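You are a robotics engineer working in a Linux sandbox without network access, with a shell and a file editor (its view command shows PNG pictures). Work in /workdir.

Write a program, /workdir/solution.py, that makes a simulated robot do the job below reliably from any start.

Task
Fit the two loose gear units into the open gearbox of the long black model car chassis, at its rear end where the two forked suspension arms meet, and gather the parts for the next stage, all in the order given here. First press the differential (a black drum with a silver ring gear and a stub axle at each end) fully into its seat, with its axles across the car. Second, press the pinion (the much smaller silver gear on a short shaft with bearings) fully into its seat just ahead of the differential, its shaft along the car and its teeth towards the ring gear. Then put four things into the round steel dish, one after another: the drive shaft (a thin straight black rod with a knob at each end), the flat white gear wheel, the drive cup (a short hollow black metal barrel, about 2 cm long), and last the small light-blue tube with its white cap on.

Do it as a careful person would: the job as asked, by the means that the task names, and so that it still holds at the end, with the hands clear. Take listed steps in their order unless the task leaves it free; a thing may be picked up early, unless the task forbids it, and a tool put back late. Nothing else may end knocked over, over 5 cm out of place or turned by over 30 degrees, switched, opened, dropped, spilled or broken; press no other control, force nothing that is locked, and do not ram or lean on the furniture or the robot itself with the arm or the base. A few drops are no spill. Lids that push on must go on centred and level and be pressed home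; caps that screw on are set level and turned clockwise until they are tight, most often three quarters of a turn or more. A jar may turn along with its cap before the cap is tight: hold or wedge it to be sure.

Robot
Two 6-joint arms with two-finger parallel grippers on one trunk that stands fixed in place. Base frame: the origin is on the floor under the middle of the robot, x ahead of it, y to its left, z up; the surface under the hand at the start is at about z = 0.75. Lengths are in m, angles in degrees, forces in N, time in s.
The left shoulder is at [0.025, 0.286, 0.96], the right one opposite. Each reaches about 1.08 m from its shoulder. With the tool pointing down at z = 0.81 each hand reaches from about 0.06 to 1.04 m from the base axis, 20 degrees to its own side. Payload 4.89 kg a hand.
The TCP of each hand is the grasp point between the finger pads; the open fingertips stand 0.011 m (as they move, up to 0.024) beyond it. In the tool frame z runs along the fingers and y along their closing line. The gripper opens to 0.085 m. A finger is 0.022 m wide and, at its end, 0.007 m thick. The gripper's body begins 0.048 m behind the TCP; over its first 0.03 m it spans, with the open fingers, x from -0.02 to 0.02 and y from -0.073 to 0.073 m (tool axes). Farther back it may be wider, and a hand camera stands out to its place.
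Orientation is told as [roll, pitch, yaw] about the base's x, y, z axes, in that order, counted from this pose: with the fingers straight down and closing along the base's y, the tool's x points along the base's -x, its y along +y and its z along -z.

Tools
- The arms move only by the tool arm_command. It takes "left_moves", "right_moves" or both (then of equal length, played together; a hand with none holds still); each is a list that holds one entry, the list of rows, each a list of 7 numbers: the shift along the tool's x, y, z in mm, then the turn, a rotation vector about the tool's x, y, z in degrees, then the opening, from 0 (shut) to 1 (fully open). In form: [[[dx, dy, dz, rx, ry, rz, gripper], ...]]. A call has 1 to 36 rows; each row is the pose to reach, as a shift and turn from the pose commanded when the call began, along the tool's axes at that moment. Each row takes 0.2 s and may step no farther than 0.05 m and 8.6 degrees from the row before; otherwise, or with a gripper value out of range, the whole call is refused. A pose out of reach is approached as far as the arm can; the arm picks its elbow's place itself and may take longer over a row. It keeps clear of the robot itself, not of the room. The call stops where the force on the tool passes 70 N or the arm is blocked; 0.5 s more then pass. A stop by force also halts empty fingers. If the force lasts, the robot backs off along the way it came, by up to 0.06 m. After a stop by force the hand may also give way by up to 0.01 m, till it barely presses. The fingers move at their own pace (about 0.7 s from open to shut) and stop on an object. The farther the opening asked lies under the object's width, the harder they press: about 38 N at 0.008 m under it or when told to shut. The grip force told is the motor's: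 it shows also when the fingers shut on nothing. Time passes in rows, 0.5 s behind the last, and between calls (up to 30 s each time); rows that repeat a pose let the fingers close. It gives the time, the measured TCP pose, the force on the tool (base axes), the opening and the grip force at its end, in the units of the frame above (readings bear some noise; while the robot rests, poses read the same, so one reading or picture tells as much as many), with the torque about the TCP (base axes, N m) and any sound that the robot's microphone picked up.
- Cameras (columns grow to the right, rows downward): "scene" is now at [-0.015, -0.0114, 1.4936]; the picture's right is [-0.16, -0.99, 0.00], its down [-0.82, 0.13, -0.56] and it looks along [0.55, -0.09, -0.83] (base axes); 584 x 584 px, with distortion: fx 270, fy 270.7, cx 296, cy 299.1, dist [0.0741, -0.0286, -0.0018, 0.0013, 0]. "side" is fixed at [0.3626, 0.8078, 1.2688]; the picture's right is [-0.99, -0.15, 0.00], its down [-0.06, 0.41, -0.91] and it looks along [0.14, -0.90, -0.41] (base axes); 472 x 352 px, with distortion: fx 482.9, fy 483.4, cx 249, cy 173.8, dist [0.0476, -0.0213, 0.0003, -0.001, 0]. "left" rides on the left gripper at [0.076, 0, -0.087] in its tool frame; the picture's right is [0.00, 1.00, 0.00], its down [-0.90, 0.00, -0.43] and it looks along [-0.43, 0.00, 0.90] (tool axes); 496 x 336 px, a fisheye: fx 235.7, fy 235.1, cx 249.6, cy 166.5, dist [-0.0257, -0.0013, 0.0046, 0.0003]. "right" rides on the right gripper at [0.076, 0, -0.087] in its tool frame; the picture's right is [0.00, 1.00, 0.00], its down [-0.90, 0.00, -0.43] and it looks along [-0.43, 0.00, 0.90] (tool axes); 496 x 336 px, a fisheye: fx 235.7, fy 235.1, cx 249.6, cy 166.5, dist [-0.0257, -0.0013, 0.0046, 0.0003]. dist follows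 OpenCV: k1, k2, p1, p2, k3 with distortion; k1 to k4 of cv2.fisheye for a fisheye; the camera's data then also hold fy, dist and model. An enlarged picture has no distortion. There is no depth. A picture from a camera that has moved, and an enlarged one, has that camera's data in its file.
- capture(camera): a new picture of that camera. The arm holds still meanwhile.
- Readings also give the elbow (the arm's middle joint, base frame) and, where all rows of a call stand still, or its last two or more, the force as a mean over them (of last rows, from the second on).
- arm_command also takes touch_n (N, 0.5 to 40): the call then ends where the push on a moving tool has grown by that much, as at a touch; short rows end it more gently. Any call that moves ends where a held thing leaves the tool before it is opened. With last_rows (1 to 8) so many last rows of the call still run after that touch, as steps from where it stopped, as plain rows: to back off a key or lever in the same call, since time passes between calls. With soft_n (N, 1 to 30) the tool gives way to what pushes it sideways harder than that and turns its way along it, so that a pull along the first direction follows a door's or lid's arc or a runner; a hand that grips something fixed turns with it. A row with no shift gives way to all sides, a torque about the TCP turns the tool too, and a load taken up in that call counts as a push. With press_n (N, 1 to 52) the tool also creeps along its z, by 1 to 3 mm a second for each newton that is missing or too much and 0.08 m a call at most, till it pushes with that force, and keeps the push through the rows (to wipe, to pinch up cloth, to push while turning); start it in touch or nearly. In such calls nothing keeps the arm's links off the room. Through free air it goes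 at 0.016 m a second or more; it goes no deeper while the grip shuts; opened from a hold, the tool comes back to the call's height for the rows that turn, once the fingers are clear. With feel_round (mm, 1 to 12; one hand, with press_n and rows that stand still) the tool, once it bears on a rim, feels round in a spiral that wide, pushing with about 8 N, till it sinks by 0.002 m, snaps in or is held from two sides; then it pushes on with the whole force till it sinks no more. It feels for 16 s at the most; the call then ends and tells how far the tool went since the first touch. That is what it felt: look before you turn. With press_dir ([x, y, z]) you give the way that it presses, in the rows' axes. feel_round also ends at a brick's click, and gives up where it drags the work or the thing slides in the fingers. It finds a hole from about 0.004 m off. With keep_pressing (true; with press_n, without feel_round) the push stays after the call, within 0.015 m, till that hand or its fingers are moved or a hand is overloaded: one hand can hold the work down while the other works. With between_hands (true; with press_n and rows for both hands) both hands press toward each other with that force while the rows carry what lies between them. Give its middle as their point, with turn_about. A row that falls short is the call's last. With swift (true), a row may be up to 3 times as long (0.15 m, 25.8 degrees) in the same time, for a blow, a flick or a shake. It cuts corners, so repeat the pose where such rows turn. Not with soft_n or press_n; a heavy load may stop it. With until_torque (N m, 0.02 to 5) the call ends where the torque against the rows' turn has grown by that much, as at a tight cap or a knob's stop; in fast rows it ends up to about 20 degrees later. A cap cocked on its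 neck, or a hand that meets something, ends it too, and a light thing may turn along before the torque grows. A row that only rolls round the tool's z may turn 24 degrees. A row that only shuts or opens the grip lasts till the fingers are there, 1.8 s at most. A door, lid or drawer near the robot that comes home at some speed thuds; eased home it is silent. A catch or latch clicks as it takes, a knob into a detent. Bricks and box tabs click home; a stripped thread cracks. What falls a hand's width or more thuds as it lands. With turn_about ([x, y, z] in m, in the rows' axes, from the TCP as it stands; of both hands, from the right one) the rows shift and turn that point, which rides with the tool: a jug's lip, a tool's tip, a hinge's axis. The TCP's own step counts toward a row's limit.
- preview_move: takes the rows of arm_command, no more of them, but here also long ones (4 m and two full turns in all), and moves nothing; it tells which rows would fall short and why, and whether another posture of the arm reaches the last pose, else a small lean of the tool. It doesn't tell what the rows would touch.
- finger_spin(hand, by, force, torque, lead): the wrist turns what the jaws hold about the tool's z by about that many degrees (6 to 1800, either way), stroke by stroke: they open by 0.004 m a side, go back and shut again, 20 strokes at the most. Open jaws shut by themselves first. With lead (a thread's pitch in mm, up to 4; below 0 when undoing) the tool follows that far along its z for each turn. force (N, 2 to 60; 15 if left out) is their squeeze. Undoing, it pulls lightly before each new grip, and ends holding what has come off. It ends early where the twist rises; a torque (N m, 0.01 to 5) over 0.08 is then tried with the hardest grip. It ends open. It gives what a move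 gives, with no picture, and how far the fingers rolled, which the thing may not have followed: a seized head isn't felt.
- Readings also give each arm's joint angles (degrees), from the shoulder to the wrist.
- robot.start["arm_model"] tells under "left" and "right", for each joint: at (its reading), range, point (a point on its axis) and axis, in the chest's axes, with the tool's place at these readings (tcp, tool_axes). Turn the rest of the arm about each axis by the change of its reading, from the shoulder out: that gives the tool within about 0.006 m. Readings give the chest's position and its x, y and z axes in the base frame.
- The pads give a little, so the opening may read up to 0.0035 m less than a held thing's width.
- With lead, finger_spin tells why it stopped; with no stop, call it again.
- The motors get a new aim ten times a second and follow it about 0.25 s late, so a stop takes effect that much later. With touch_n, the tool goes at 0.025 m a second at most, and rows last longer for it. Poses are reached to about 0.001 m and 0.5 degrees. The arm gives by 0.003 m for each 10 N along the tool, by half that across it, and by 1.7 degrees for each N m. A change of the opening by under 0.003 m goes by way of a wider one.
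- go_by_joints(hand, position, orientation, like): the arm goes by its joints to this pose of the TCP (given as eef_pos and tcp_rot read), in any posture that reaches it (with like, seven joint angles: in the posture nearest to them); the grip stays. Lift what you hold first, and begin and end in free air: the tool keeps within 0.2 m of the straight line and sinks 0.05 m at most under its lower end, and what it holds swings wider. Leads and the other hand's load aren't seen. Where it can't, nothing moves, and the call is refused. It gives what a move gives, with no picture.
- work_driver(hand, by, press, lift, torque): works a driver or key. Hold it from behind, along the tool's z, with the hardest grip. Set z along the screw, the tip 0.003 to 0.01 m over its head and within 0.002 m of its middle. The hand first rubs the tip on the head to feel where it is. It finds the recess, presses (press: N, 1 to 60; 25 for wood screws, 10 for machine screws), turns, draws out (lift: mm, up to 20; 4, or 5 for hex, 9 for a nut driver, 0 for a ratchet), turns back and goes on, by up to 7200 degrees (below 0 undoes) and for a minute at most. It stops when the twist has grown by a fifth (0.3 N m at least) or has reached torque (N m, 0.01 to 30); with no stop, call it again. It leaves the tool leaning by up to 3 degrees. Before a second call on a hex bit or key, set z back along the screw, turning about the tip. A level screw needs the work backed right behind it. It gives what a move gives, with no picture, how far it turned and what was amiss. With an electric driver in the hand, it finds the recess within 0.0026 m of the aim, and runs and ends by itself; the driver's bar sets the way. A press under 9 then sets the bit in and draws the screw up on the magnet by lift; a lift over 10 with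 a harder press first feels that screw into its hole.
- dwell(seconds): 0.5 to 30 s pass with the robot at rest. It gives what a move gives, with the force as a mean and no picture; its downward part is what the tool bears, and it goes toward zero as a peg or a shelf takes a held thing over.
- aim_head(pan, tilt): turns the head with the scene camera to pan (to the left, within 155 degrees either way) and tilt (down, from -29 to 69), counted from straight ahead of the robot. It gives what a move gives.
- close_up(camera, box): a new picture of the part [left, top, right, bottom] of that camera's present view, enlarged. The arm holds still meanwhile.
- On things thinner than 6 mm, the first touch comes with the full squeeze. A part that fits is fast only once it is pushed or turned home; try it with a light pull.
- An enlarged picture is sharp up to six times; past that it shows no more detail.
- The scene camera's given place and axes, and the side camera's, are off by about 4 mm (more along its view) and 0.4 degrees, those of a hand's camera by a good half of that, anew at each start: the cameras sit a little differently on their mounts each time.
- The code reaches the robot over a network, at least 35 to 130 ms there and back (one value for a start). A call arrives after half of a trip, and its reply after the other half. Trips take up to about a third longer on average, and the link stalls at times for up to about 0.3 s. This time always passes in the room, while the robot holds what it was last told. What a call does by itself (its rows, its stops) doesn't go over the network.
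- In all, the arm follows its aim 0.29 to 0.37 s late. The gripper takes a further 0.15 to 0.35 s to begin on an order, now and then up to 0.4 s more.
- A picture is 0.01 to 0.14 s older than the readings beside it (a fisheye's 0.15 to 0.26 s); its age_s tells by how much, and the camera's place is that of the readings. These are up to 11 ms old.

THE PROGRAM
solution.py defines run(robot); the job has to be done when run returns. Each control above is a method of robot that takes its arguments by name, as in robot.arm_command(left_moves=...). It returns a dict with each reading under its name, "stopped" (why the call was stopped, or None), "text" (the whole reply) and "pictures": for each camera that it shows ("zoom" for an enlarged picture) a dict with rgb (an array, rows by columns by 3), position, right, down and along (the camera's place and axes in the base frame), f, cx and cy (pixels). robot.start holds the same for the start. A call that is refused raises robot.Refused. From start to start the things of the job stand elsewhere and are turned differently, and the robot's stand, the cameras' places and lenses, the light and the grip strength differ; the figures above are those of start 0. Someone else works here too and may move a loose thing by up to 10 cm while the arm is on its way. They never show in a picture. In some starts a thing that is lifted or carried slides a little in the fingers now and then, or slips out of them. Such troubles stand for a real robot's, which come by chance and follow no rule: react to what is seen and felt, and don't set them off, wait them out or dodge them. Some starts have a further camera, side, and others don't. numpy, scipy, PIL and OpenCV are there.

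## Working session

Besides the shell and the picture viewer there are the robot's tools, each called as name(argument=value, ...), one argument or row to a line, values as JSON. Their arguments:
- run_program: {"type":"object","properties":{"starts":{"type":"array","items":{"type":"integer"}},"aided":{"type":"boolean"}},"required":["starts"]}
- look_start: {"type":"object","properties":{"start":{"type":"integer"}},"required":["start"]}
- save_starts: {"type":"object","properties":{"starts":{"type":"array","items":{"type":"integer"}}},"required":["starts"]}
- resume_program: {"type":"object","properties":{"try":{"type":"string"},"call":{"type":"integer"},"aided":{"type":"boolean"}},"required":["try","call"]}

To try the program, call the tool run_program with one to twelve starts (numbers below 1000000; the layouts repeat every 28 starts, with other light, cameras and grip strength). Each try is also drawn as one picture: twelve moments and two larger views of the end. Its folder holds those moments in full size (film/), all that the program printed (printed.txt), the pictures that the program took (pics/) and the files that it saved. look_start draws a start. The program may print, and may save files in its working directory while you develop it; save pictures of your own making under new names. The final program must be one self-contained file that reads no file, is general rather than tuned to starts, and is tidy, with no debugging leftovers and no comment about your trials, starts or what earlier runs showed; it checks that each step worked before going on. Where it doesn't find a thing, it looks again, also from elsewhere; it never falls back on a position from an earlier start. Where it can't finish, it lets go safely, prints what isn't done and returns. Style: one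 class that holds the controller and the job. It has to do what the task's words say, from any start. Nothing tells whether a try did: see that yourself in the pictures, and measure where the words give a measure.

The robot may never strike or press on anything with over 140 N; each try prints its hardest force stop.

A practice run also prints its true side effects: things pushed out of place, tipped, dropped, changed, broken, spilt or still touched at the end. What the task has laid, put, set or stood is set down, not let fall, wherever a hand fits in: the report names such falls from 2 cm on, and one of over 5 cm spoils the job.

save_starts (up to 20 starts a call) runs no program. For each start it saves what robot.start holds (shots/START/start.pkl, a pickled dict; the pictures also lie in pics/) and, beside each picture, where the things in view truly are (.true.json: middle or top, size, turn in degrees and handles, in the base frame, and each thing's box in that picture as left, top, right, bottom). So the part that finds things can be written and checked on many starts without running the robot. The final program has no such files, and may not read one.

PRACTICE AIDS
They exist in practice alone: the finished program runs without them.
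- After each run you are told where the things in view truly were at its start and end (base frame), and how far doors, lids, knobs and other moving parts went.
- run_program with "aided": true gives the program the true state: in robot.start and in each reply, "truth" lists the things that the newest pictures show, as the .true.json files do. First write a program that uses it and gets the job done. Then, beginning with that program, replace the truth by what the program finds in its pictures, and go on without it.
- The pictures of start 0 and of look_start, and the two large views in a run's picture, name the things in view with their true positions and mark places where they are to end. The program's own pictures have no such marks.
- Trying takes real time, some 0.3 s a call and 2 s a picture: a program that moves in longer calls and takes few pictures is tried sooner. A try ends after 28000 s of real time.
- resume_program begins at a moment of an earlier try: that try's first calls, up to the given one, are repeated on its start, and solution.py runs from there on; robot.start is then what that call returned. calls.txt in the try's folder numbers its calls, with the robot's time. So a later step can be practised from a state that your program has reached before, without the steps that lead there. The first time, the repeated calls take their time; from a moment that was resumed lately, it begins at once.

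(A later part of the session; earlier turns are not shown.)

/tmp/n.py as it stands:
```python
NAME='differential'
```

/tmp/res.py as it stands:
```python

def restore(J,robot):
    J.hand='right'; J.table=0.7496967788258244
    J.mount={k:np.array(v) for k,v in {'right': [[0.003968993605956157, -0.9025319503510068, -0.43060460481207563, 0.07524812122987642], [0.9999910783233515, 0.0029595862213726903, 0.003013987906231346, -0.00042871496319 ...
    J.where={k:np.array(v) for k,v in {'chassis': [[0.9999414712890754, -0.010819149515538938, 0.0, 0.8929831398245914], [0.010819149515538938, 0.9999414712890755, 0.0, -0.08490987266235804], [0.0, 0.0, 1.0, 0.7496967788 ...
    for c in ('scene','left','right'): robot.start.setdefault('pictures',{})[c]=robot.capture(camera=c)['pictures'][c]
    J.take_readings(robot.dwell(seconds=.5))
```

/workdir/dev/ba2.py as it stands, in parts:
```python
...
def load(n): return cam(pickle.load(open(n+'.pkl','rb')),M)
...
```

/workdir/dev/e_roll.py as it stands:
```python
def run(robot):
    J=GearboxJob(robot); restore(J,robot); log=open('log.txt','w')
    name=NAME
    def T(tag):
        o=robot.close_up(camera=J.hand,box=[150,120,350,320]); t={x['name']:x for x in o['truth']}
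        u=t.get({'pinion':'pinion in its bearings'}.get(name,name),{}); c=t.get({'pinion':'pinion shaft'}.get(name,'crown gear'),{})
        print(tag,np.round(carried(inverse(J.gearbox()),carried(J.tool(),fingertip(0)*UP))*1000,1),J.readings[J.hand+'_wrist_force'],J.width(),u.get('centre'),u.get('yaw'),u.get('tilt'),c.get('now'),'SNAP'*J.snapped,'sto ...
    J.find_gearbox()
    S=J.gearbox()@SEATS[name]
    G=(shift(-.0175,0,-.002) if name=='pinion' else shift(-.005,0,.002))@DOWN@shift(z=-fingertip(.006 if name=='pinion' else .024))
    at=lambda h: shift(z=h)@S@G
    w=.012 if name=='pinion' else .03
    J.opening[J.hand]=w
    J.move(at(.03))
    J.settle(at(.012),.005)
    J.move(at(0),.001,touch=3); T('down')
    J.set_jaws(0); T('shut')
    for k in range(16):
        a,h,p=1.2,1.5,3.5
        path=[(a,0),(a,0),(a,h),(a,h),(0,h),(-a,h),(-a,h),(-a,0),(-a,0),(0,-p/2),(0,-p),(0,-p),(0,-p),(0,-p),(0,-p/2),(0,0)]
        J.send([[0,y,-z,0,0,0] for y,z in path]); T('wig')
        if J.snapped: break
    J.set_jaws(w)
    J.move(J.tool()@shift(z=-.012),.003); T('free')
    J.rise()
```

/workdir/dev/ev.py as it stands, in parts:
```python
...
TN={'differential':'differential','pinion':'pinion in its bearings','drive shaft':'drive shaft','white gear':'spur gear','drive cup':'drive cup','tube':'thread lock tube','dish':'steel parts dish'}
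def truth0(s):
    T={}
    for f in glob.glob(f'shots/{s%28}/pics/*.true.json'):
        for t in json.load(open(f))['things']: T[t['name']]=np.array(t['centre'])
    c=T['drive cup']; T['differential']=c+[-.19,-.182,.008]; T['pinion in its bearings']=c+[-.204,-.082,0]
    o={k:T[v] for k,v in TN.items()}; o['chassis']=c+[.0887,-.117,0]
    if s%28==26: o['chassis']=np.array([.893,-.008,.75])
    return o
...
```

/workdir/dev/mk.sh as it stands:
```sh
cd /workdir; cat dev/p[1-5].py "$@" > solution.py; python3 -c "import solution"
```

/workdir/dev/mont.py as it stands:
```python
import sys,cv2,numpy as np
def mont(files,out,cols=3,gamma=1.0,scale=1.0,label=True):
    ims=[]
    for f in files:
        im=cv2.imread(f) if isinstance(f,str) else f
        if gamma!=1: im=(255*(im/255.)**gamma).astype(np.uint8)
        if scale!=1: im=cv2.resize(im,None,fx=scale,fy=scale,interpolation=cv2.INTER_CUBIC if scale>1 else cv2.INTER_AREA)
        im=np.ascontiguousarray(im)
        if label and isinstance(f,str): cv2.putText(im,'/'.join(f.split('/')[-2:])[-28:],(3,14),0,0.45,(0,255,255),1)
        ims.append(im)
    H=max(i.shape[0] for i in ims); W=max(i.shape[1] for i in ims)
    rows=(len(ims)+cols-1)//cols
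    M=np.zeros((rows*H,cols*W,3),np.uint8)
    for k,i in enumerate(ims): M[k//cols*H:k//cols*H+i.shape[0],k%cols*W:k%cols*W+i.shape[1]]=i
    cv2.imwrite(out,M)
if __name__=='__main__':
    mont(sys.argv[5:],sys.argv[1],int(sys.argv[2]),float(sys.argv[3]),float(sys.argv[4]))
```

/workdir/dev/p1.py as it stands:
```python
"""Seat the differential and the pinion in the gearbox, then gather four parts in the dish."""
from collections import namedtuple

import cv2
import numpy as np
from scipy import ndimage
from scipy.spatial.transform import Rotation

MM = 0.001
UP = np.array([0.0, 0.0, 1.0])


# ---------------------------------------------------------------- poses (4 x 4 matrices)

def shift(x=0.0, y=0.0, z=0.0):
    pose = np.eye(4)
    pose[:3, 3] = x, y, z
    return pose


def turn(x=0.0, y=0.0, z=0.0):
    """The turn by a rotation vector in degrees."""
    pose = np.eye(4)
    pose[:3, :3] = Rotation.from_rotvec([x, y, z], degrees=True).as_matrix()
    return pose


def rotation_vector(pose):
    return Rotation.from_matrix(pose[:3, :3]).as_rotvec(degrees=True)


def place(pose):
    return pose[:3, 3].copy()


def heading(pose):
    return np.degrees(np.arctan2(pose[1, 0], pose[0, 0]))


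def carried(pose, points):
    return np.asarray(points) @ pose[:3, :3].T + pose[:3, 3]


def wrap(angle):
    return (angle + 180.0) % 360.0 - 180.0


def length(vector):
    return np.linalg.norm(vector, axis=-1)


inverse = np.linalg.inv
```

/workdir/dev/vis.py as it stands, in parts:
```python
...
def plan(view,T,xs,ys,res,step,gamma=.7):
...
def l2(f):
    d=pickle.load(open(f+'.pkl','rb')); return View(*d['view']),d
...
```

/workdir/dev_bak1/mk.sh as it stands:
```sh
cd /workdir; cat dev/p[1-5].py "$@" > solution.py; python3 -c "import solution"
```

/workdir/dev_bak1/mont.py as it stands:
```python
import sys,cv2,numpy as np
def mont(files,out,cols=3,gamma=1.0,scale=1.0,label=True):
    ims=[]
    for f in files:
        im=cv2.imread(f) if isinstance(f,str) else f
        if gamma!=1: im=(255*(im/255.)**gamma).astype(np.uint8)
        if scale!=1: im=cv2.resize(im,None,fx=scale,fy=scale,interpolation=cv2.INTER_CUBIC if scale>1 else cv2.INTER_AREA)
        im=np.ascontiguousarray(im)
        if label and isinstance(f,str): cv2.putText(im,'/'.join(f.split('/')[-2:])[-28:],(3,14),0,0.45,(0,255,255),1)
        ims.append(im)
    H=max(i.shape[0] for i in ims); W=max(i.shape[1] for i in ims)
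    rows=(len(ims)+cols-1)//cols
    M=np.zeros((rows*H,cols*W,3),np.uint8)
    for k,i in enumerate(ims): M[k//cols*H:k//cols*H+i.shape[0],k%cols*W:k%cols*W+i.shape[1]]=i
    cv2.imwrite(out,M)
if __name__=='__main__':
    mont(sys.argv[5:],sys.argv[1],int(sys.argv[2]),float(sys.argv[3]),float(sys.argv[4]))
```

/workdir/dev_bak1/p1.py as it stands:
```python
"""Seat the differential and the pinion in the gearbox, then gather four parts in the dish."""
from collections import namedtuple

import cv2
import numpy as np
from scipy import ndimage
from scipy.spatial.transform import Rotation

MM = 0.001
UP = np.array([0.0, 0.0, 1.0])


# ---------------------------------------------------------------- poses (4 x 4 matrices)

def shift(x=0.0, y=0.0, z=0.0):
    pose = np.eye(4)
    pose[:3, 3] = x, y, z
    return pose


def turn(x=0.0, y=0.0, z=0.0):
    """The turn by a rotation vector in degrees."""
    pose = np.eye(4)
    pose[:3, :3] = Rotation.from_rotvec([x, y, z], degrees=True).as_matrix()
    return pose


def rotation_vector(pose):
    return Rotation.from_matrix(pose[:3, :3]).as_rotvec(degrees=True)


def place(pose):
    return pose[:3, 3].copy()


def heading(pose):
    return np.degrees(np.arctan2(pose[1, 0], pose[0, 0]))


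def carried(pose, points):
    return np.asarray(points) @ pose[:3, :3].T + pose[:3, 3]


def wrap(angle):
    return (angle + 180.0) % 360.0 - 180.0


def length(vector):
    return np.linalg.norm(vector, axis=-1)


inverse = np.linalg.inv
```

resume_program(
  try="016_start9",
  call=75,
  aided=true,
)

```text
start 9: the program ran to its end; ended at 209 s after 52 calls; force stops 0; side effects: none; picture: runs/020_start9/film.png
truly, at the start (base frame, m): model car chassis middle [0.893, -0.271, 0.766], turned -179.0 degrees; drive shaft middle [0.494, -0.22, 0.753], turned -174.0 degrees; steel parts dish middle [0.499, -0.025, 0.76], turned -102.0 degrees; spur gear middle [0.42, -0.237, 0.752], turned -84.0 degrees; drive cup middle [0.804, 0.032, 0.756], turned 47.0 degrees; thread lock tube middle [0.729, 0.138, 0.756], turned 39.0 degrees; small screwdriver middle [0.635, 0.214, 0.758], turned 7.0 degrees; steel washer middle [0.501, 0.001, 0.755], turned -62.0 degrees; 3 mm silver hex key middle [0.612, 0.259, 0.751], turned -10.0 degrees; pinion shaft middle [0.6, -0.049, 0.756], turned to -0.0 degrees (shut 0.0, open 360.0); crown gear middle [0.617, -0.15, 0.765], turned to -0.0 degrees (shut 0.0, open 360.0); differential middle [0.614, -0.15, 0.764], turned 180.0 degrees; art brush middle [0.665, 0.33, 0.755], turned 2.0 degrees; gearbox cover middle [0.738, -0.282, 0.761], turned 176.0 degrees; art brush middle [0.65, 0.358, 0.755], turned -1.0 degrees; model rear wing middle [0.74, -0.5, 0.781], turned -6.0 degrees
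truly, at the end (base frame, m): model car chassis middle [0.893, -0.271, 0.766], turned -179.0 degrees; drive shaft middle [0.494, -0.22, 0.753], turned -174.0 degrees; steel parts dish middle [0.499, -0.025, 0.76], turned -102.0 degrees; spur gear middle [0.42, -0.237, 0.752], turned -84.0 degrees; drive cup middle [0.804, 0.032, 0.756], turned 47.0 degrees; thread lock tube middle [0.729, 0.138, 0.756], turned 39.0 degrees; differential middle [0.894, -0.084, 0.782], turned -179.0 degrees; crown gear middle [0.897, -0.084, 0.782], turned to -8.9 degrees (shut 0.0, open 360.0); right suspension arm middle [0.843, -0.081, 0.779], turned to -0.0 degrees (shut 0.0, open 22.0); left suspension arm middle [0.938, -0.081, 0.777], turned to -0.0 degrees (shut 0.0, open 22.0); black screw middle [0.753, -0.103, 0.752], turned 130.0 degrees; black screw middle [0.75, -0.117, 0.752], turned 176.0 degrees; black screw middle [0.75, -0.139, 0.752], turned 176.0 degrees; black screw middle [0.75, -0.165, 0.752], turned 176.0 degrees; 2 mm black hex key middle [0.7, -0.025, 0.751], turned -102.0 degrees; gearbox cover middle [0.738, -0.282, 0.761], turned 176.0 degrees
truly, parts that move: pinion shaft turns from 0 (shut) to 360 (open) degrees: -0 at the start, -0 to -0 on the way, -0 at the end; crown gear turns from 0 (shut) to 360 (open) degrees: -0 at the start, -29 to 0.7 on the way, -8.9 at the end; parts scale tare button slides from 0 (shut) to 2 (open) mm: -0 at the start, -0 to -0 on the way, -0 at the end; shock absorber rod slides from 0 (shut) to 11 (open) mm: -0 at the start, -0 to -0 on the way, -0 at the end; tester switch slides from 0 (shut) to 10 (open) mm: 0 at the start, 0 to 0 on the way, 0 at the end; tester knob turns from 0 (shut) to 135 (open) degrees: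 45 at the start, 45 to 45 on the way, 45 at the end; right suspension arm turns from 0 (shut) to 22 (open) degrees: -0 at the start, -0 to -0 on the way, -0 at the end; left suspension arm turns from 0 (shut) to 22 (open) degrees: -0 at the start, -0 to -0 on the way, -0 at the end
```

```bash
cd /workdir; cut -c1-150 runs/020_start9/log.txt | sed 's/  */ /g' | head -24
```

```text
down [-5.5 -0.2 1.3] [0.0, 0.9, 0.0] 0.0298 [0.893, -0.085, 0.782] -179.0 25 -2.4 
shut [-5.5 -0.1 3.8] [-0.9, -0.5, 4.9] 0.0212 [0.893, -0.085, 0.782] -179.0 28 -6.1 
wig [-4.9 -0.3 11.4] [-2.1, -1.3, 16.9] 0.0002 [0.893, -0.085, 0.782] -179.0 31 -25.2 
wig [-4.7 -0.3 11.4] [-1.4, 0.7, 16.9] 0.0002 [0.894, -0.085, 0.782] -179.0 30 -25.2 
wig [-4.5 -0.3 11.4] [0.3, 0.1, 15.4] 0.0002 [0.894, -0.085, 0.782] -179.0 30 -25.1 
wig [-4.2 -0.3 11.2] [-0.4, 0.3, 15.8] 0.0002 [0.894, -0.085, 0.782] -179.0 30 -24.7 
wig [-4.3 -0.4 11.2] [2.7, 0.0, 15.8] 0.0002 [0.894, -0.085, 0.782] -179.0 30 -25.3 
wig [-4.2 -0.3 11.2] [-1.4, 0.0, 16.6] 0.0002 [0.894, -0.085, 0.782] -179.0 30 -24.6 
wig [-4.1 -0.8 11.2] [-0.9, -0.8, 15.5] 0.0002 [0.894, -0.084, 0.782] -179.0 31 -28.9 
wig [-4.2 0.3 11.4] [1.4, 0.2, 16.9] 0.0002 [0.894, -0.084, 0.782] -179.0 30 -22.9 
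wig [-4.4 -0.2 11.4] [2.1, -0.2, 16.3] 0.0002 [0.894, -0.084, 0.782] -179.0 30 -25.0 
wig [-4.5 -0.3 11.4] [1.9, -1.0, 15.5] 0.0002 [0.894, -0.084, 0.782] -179.0 30 -26.3 
wig [-4.3 0.1 11.4] [-0.8, -0.5, 16.2] 0.0002 [0.894, -0.084, 0.782] -179.0 30 -24.5 
wig [-4.2 -0.2 11.4] [-1.4, -0.7, 16.5] 0.0002 [0.894, -0.084, 0.782] -179.0 30 -26.1 
wig [-4.2 0.1 11.4] [1.5, 0.4, 16.3] 0.0002 [0.894, -0.084, 0.782] -179.0 30 -24.5 
wig [-4.1 -0. 11.4] [-1.5, -0.8, 15.5] 0.0002 [0.894, -0.084, 0.782] -179.0 30 -25.1 
wig [-4.2 -0.3 11.4] [1.5, -0.7, 14.9] 0.0002 [0.894, -0.084, 0.782] -179.0 30 -26.8 
wig [-4.1 -0.1 11.4] [-1.3, 0.6, 16.1] 0.0002 [0.894, -0.084, 0.782] -179.0 30 -25.6 
free [-6.4 0. 13.4] [1.1, -0.2, 0.4] 0.03 [0.894, -0.084, 0.782] -179.0 30 -8.9 
```

```bash
cd /workdir; cat > dev/t17.py <<'E'
exec(open('dev/vis.py').read())
ims=[]
for run,k in (('016_start9','15'),('016_start9','12')):
    v,d=l2(f'runs/{run}/v{k}'); G=shift(.8928,-.0846,.7816)@turn(z=.7)
    print(carried(inverse(G),place(v.pose))*1000)
    ims.append(plan(v,G,(-100,90) if k=='15' else (-65,55),(-110,80) if k=='15' else (-60,60),.25 if k=='15' else .158,10,.45))
mont(ims,'v/a.png',2)
E
python3 dev/t17.py
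```

```text
[-76.49   1.58 165.1 ]
[-76.05  -0.98 165.46]
```

View /workdir/v/a.png

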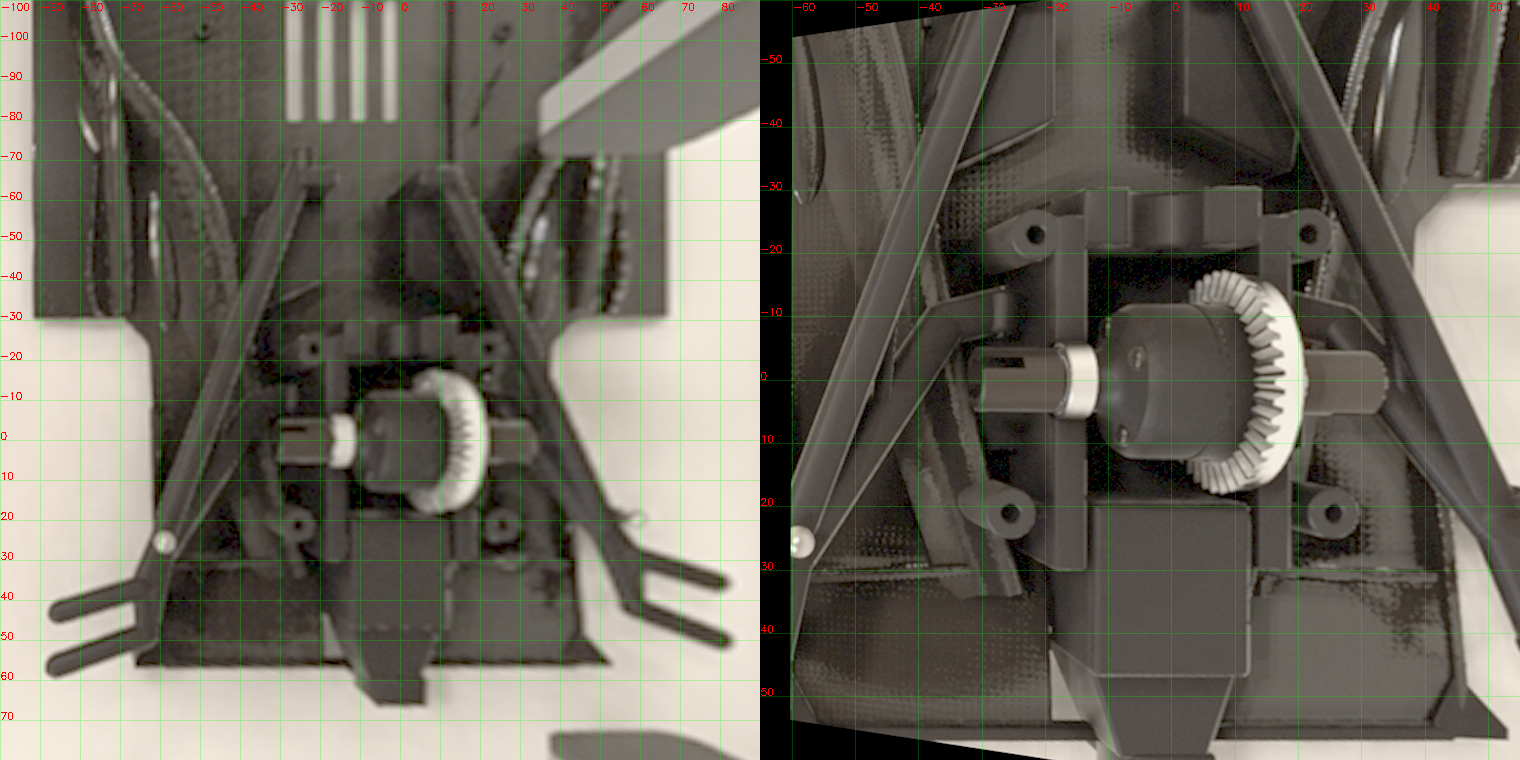

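```bash
cd /workdir; sed -i "s/shift(-.005,0,.002)/shift(-.0305,0,-.002)/; s/else .024))/else .01))/; s/else .03$/else .015/" dev/e_roll.py; sh dev/mk.sh /tmp/res.py /tmp/n.py dev/e_roll.py
```

```text
(no output)
```

resume_program(
  try="016_start9",
  call=75,
  aided=true,
)

```text
start 9: the program ran to its end; ended at 188 s after 42 calls; force stops 0; side effects: none; picture: runs/021_start9/film.png
truly, at the start (base frame, m): model car chassis middle [0.893, -0.271, 0.766], turned -179.0 degrees; drive shaft middle [0.494, -0.22, 0.753], turned -174.0 degrees; steel parts dish middle [0.499, -0.025, 0.76], turned -102.0 degrees; spur gear middle [0.42, -0.237, 0.752], turned -84.0 degrees; drive cup middle [0.804, 0.032, 0.756], turned 47.0 degrees; thread lock tube middle [0.729, 0.138, 0.756], turned 39.0 degrees; small screwdriver middle [0.635, 0.214, 0.758], turned 7.0 degrees; steel washer middle [0.501, 0.001, 0.755], turned -62.0 degrees; 3 mm silver hex key middle [0.612, 0.259, 0.751], turned -10.0 degrees; pinion shaft middle [0.6, -0.049, 0.756], turned to -0.0 degrees (shut 0.0, open 360.0); crown gear middle [0.617, -0.15, 0.765], turned to -0.0 degrees (shut 0.0, open 360.0); differential middle [0.614, -0.15, 0.764], turned 180.0 degrees; art brush middle [0.665, 0.33, 0.755], turned 2.0 degrees; gearbox cover middle [0.738, -0.282, 0.761], turned 176.0 degrees; art brush middle [0.65, 0.358, 0.755], turned -1.0 degrees; model rear wing middle [0.74, -0.5, 0.781], turned -6.0 degrees
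truly, at the end (base frame, m): model car chassis middle [0.894, -0.272, 0.766], turned -179.0 degrees; drive shaft middle [0.494, -0.22, 0.753], turned -174.0 degrees; steel parts dish middle [0.499, -0.025, 0.76], turned -102.0 degrees; spur gear middle [0.42, -0.237, 0.752], turned -84.0 degrees; drive cup middle [0.804, 0.032, 0.756], turned 47.0 degrees; thread lock tube middle [0.729, 0.138, 0.756], turned 39.0 degrees; right suspension arm middle [0.842, -0.082, 0.779], turned to -0.0 degrees (shut 0.0, open 22.0); differential middle [0.893, -0.086, 0.782], turned -179.0 degrees; crown gear middle [0.896, -0.086, 0.782], turned to -342.1 degrees (shut 0.0, open 360.0); left suspension arm middle [0.938, -0.082, 0.777], turned to -0.0 degrees (shut 0.0, open 22.0); black screw middle [0.753, -0.103, 0.752], turned 130.0 degrees; black screw middle [0.75, -0.117, 0.752], turned 176.0 degrees; black screw middle [0.75, -0.139, 0.752], turned 176.0 degrees; black screw middle [0.75, -0.165, 0.752], turned 176.0 degrees; 2 mm black hex key middle [0.7, -0.025, 0.751], turned -102.0 degrees; gearbox cover middle [0.738, -0.282, 0.761], turned 176.0 degrees
truly, parts that move: pinion shaft turns from 0 (shut) to 360 (open) degrees: -0 at the start, -0 to -0 on the way, -0 at the end; crown gear turns from 0 (shut) to 360 (open) degrees: -0 at the start, -342.1 to -0 on the way, -342.1 at the end; right suspension arm turns from 0 (shut) to 22 (open) degrees: -0 at the start, -0 to -0 on the way, -0 at the end; left suspension arm turns from 0 (shut) to 22 (open) degrees: -0 at the start, -0 to -0 on the way, -0 at the end
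```

```bash
cd /workdir; cut -c1-150 runs/021_start9/log.txt | sed 's/  */ /g' | head -24
```

```text
down [-30.9 0. -2. ] [0.0, -0.9, -0.2] 0.0157 [0.893, -0.085, 0.782] -179.0 25 -2.4 
shut [-30.9 0. -1.7] [0.3, -0.8, 0.9] 0.01 [0.893, -0.085, 0.782] -179.0 25 -4.4 
wig [-30.9 -0.5 -1.8] [-0.8, -0.2, 0.6] 0.0097 [0.893, -0.086, 0.782] -179.0 60 -39.4 
wig [-30.4 -0.5 -1.6] [-0.6, -0.7, 2.8] 0.0097 [0.893, -0.086, 0.782] -179.0 93 -72.5 
wig [-30.5 -0.6 -1.8] [-0.1, -0.5, 0.6] 0.0097 [0.893, -0.086, 0.782] -179.0 120 -100.3 
wig [-31.3 -0.5 -1.8] [0.1, -0.3, 1.4] 0.0097 [0.892, -0.086, 0.782] -179.0 150 -130.1 
wig [-31.6 0.1 -1.9] [0.4, -0.8, 0.8] 0.0097 [0.892, -0.085, 0.782] -179.0 176 -164.0 
wig [-30.8 -0.6 -1.9] [0.2, 0.4, -0.9] 0.0097 [0.893, -0.086, 0.782] -179.0 150 -190.4 
wig [-30.4 -0.2 -1.9] [0.6, -1.5, 0.8] 0.0097 [0.893, -0.085, 0.782] -179.0 118 -222.0 
wig [-30.9 -0.1 -2. ] [-0.3, 0.0, 0.7] 0.0097 [0.893, -0.085, 0.782] -179.0 90 -250.7 
wig [-31.7 -0.4 -2. ] [0.4, -0.3, 1.2] 0.0097 [0.892, -0.085, 0.782] -179.0 59 -281.6 
wig [-30.9 -0.4 -1.7] [0.6, -0.4, 1.1] 0.0097 [0.893, -0.085, 0.782] -179.0 28 -313.3 
wig [-30.6 -0.6 -1.4] [-0.5, -1.6, 0.2] 0.0097 [0.893, -0.086, 0.782] -179.0 0 -341.3 SNAP 
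free [-31.6 -0.1 10.3] [-0.5, -0.2, -0.1] 0.0151 [0.893, -0.086, 0.782] -179.0 0 -342.1 SNAP 
```

```bash
cd /workdir; cat > dev/t18.py <<'E'
exec(open('dev/ev.py').read().split("def main")[0])
for run in sorted(r for g in sys.argv[1].split(',') for r in glob.glob('runs/'+g+'_*')):
    o=[]; t0=truth0(int(run.split('start')[1])); seen=set()
    for f in sorted(glob.glob(run+'/v*.pkl')):
        d=pickle.load(open(f,'rb')); n=d['held']
        if n:
            seen.add(n); t=d['truth'].get(TN[n])
            if t:
                e=(carried(inverse(d['tool']),t['centre'])-place(d['grip']))*1000; e[2]-=2.5*(n=='white gear')
                if length(e)>2.2: o.append(f"{f[-7:-4]} {n} slid {e.round(1)} tilt {t['tilt']}")
        for k in TN:
            t=d['truth'].get(TN[k])
            if t and k not in seen and length(np.array(t['centre'])-t0[k])>.004: seen.add(k); o.append(f"{f[-7:-4]} {k} moved {((np.array(t['centre'])-t0[k])*1000).round()}")
    if o: print(run[5:],o)
E
python3 dev/t18.py 012,014,016; grep -h -A1 'look.*gather' runs/016*/log.txt | grep search | grep -o '\[[01]\.[0-9]*' | tr -d '[' | sort -n | head -8 | tr '\n' ' '; grep -A1 'look.*gather' runs/016_start1/log.txt | head -2
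```

```text
016_start10 ['v12 pinion moved [189. -84.   0.]']
016_start4 ['v31 tube slid [ 2.1 -0.6 -1.3] tilt 86']
0.69 0.81 0.82 0.84 0.84 0.84 0.85 0.86  204.5   look v16 gather truth [0.377, -0.045, 0.785] 0.0 2 believed [376.7 -44.7 785.1] h-0.1 p-0.1
 204.5     search [370.3 -36.2 771. ] h0.0 p0.0 [0.69, 0.68]
```

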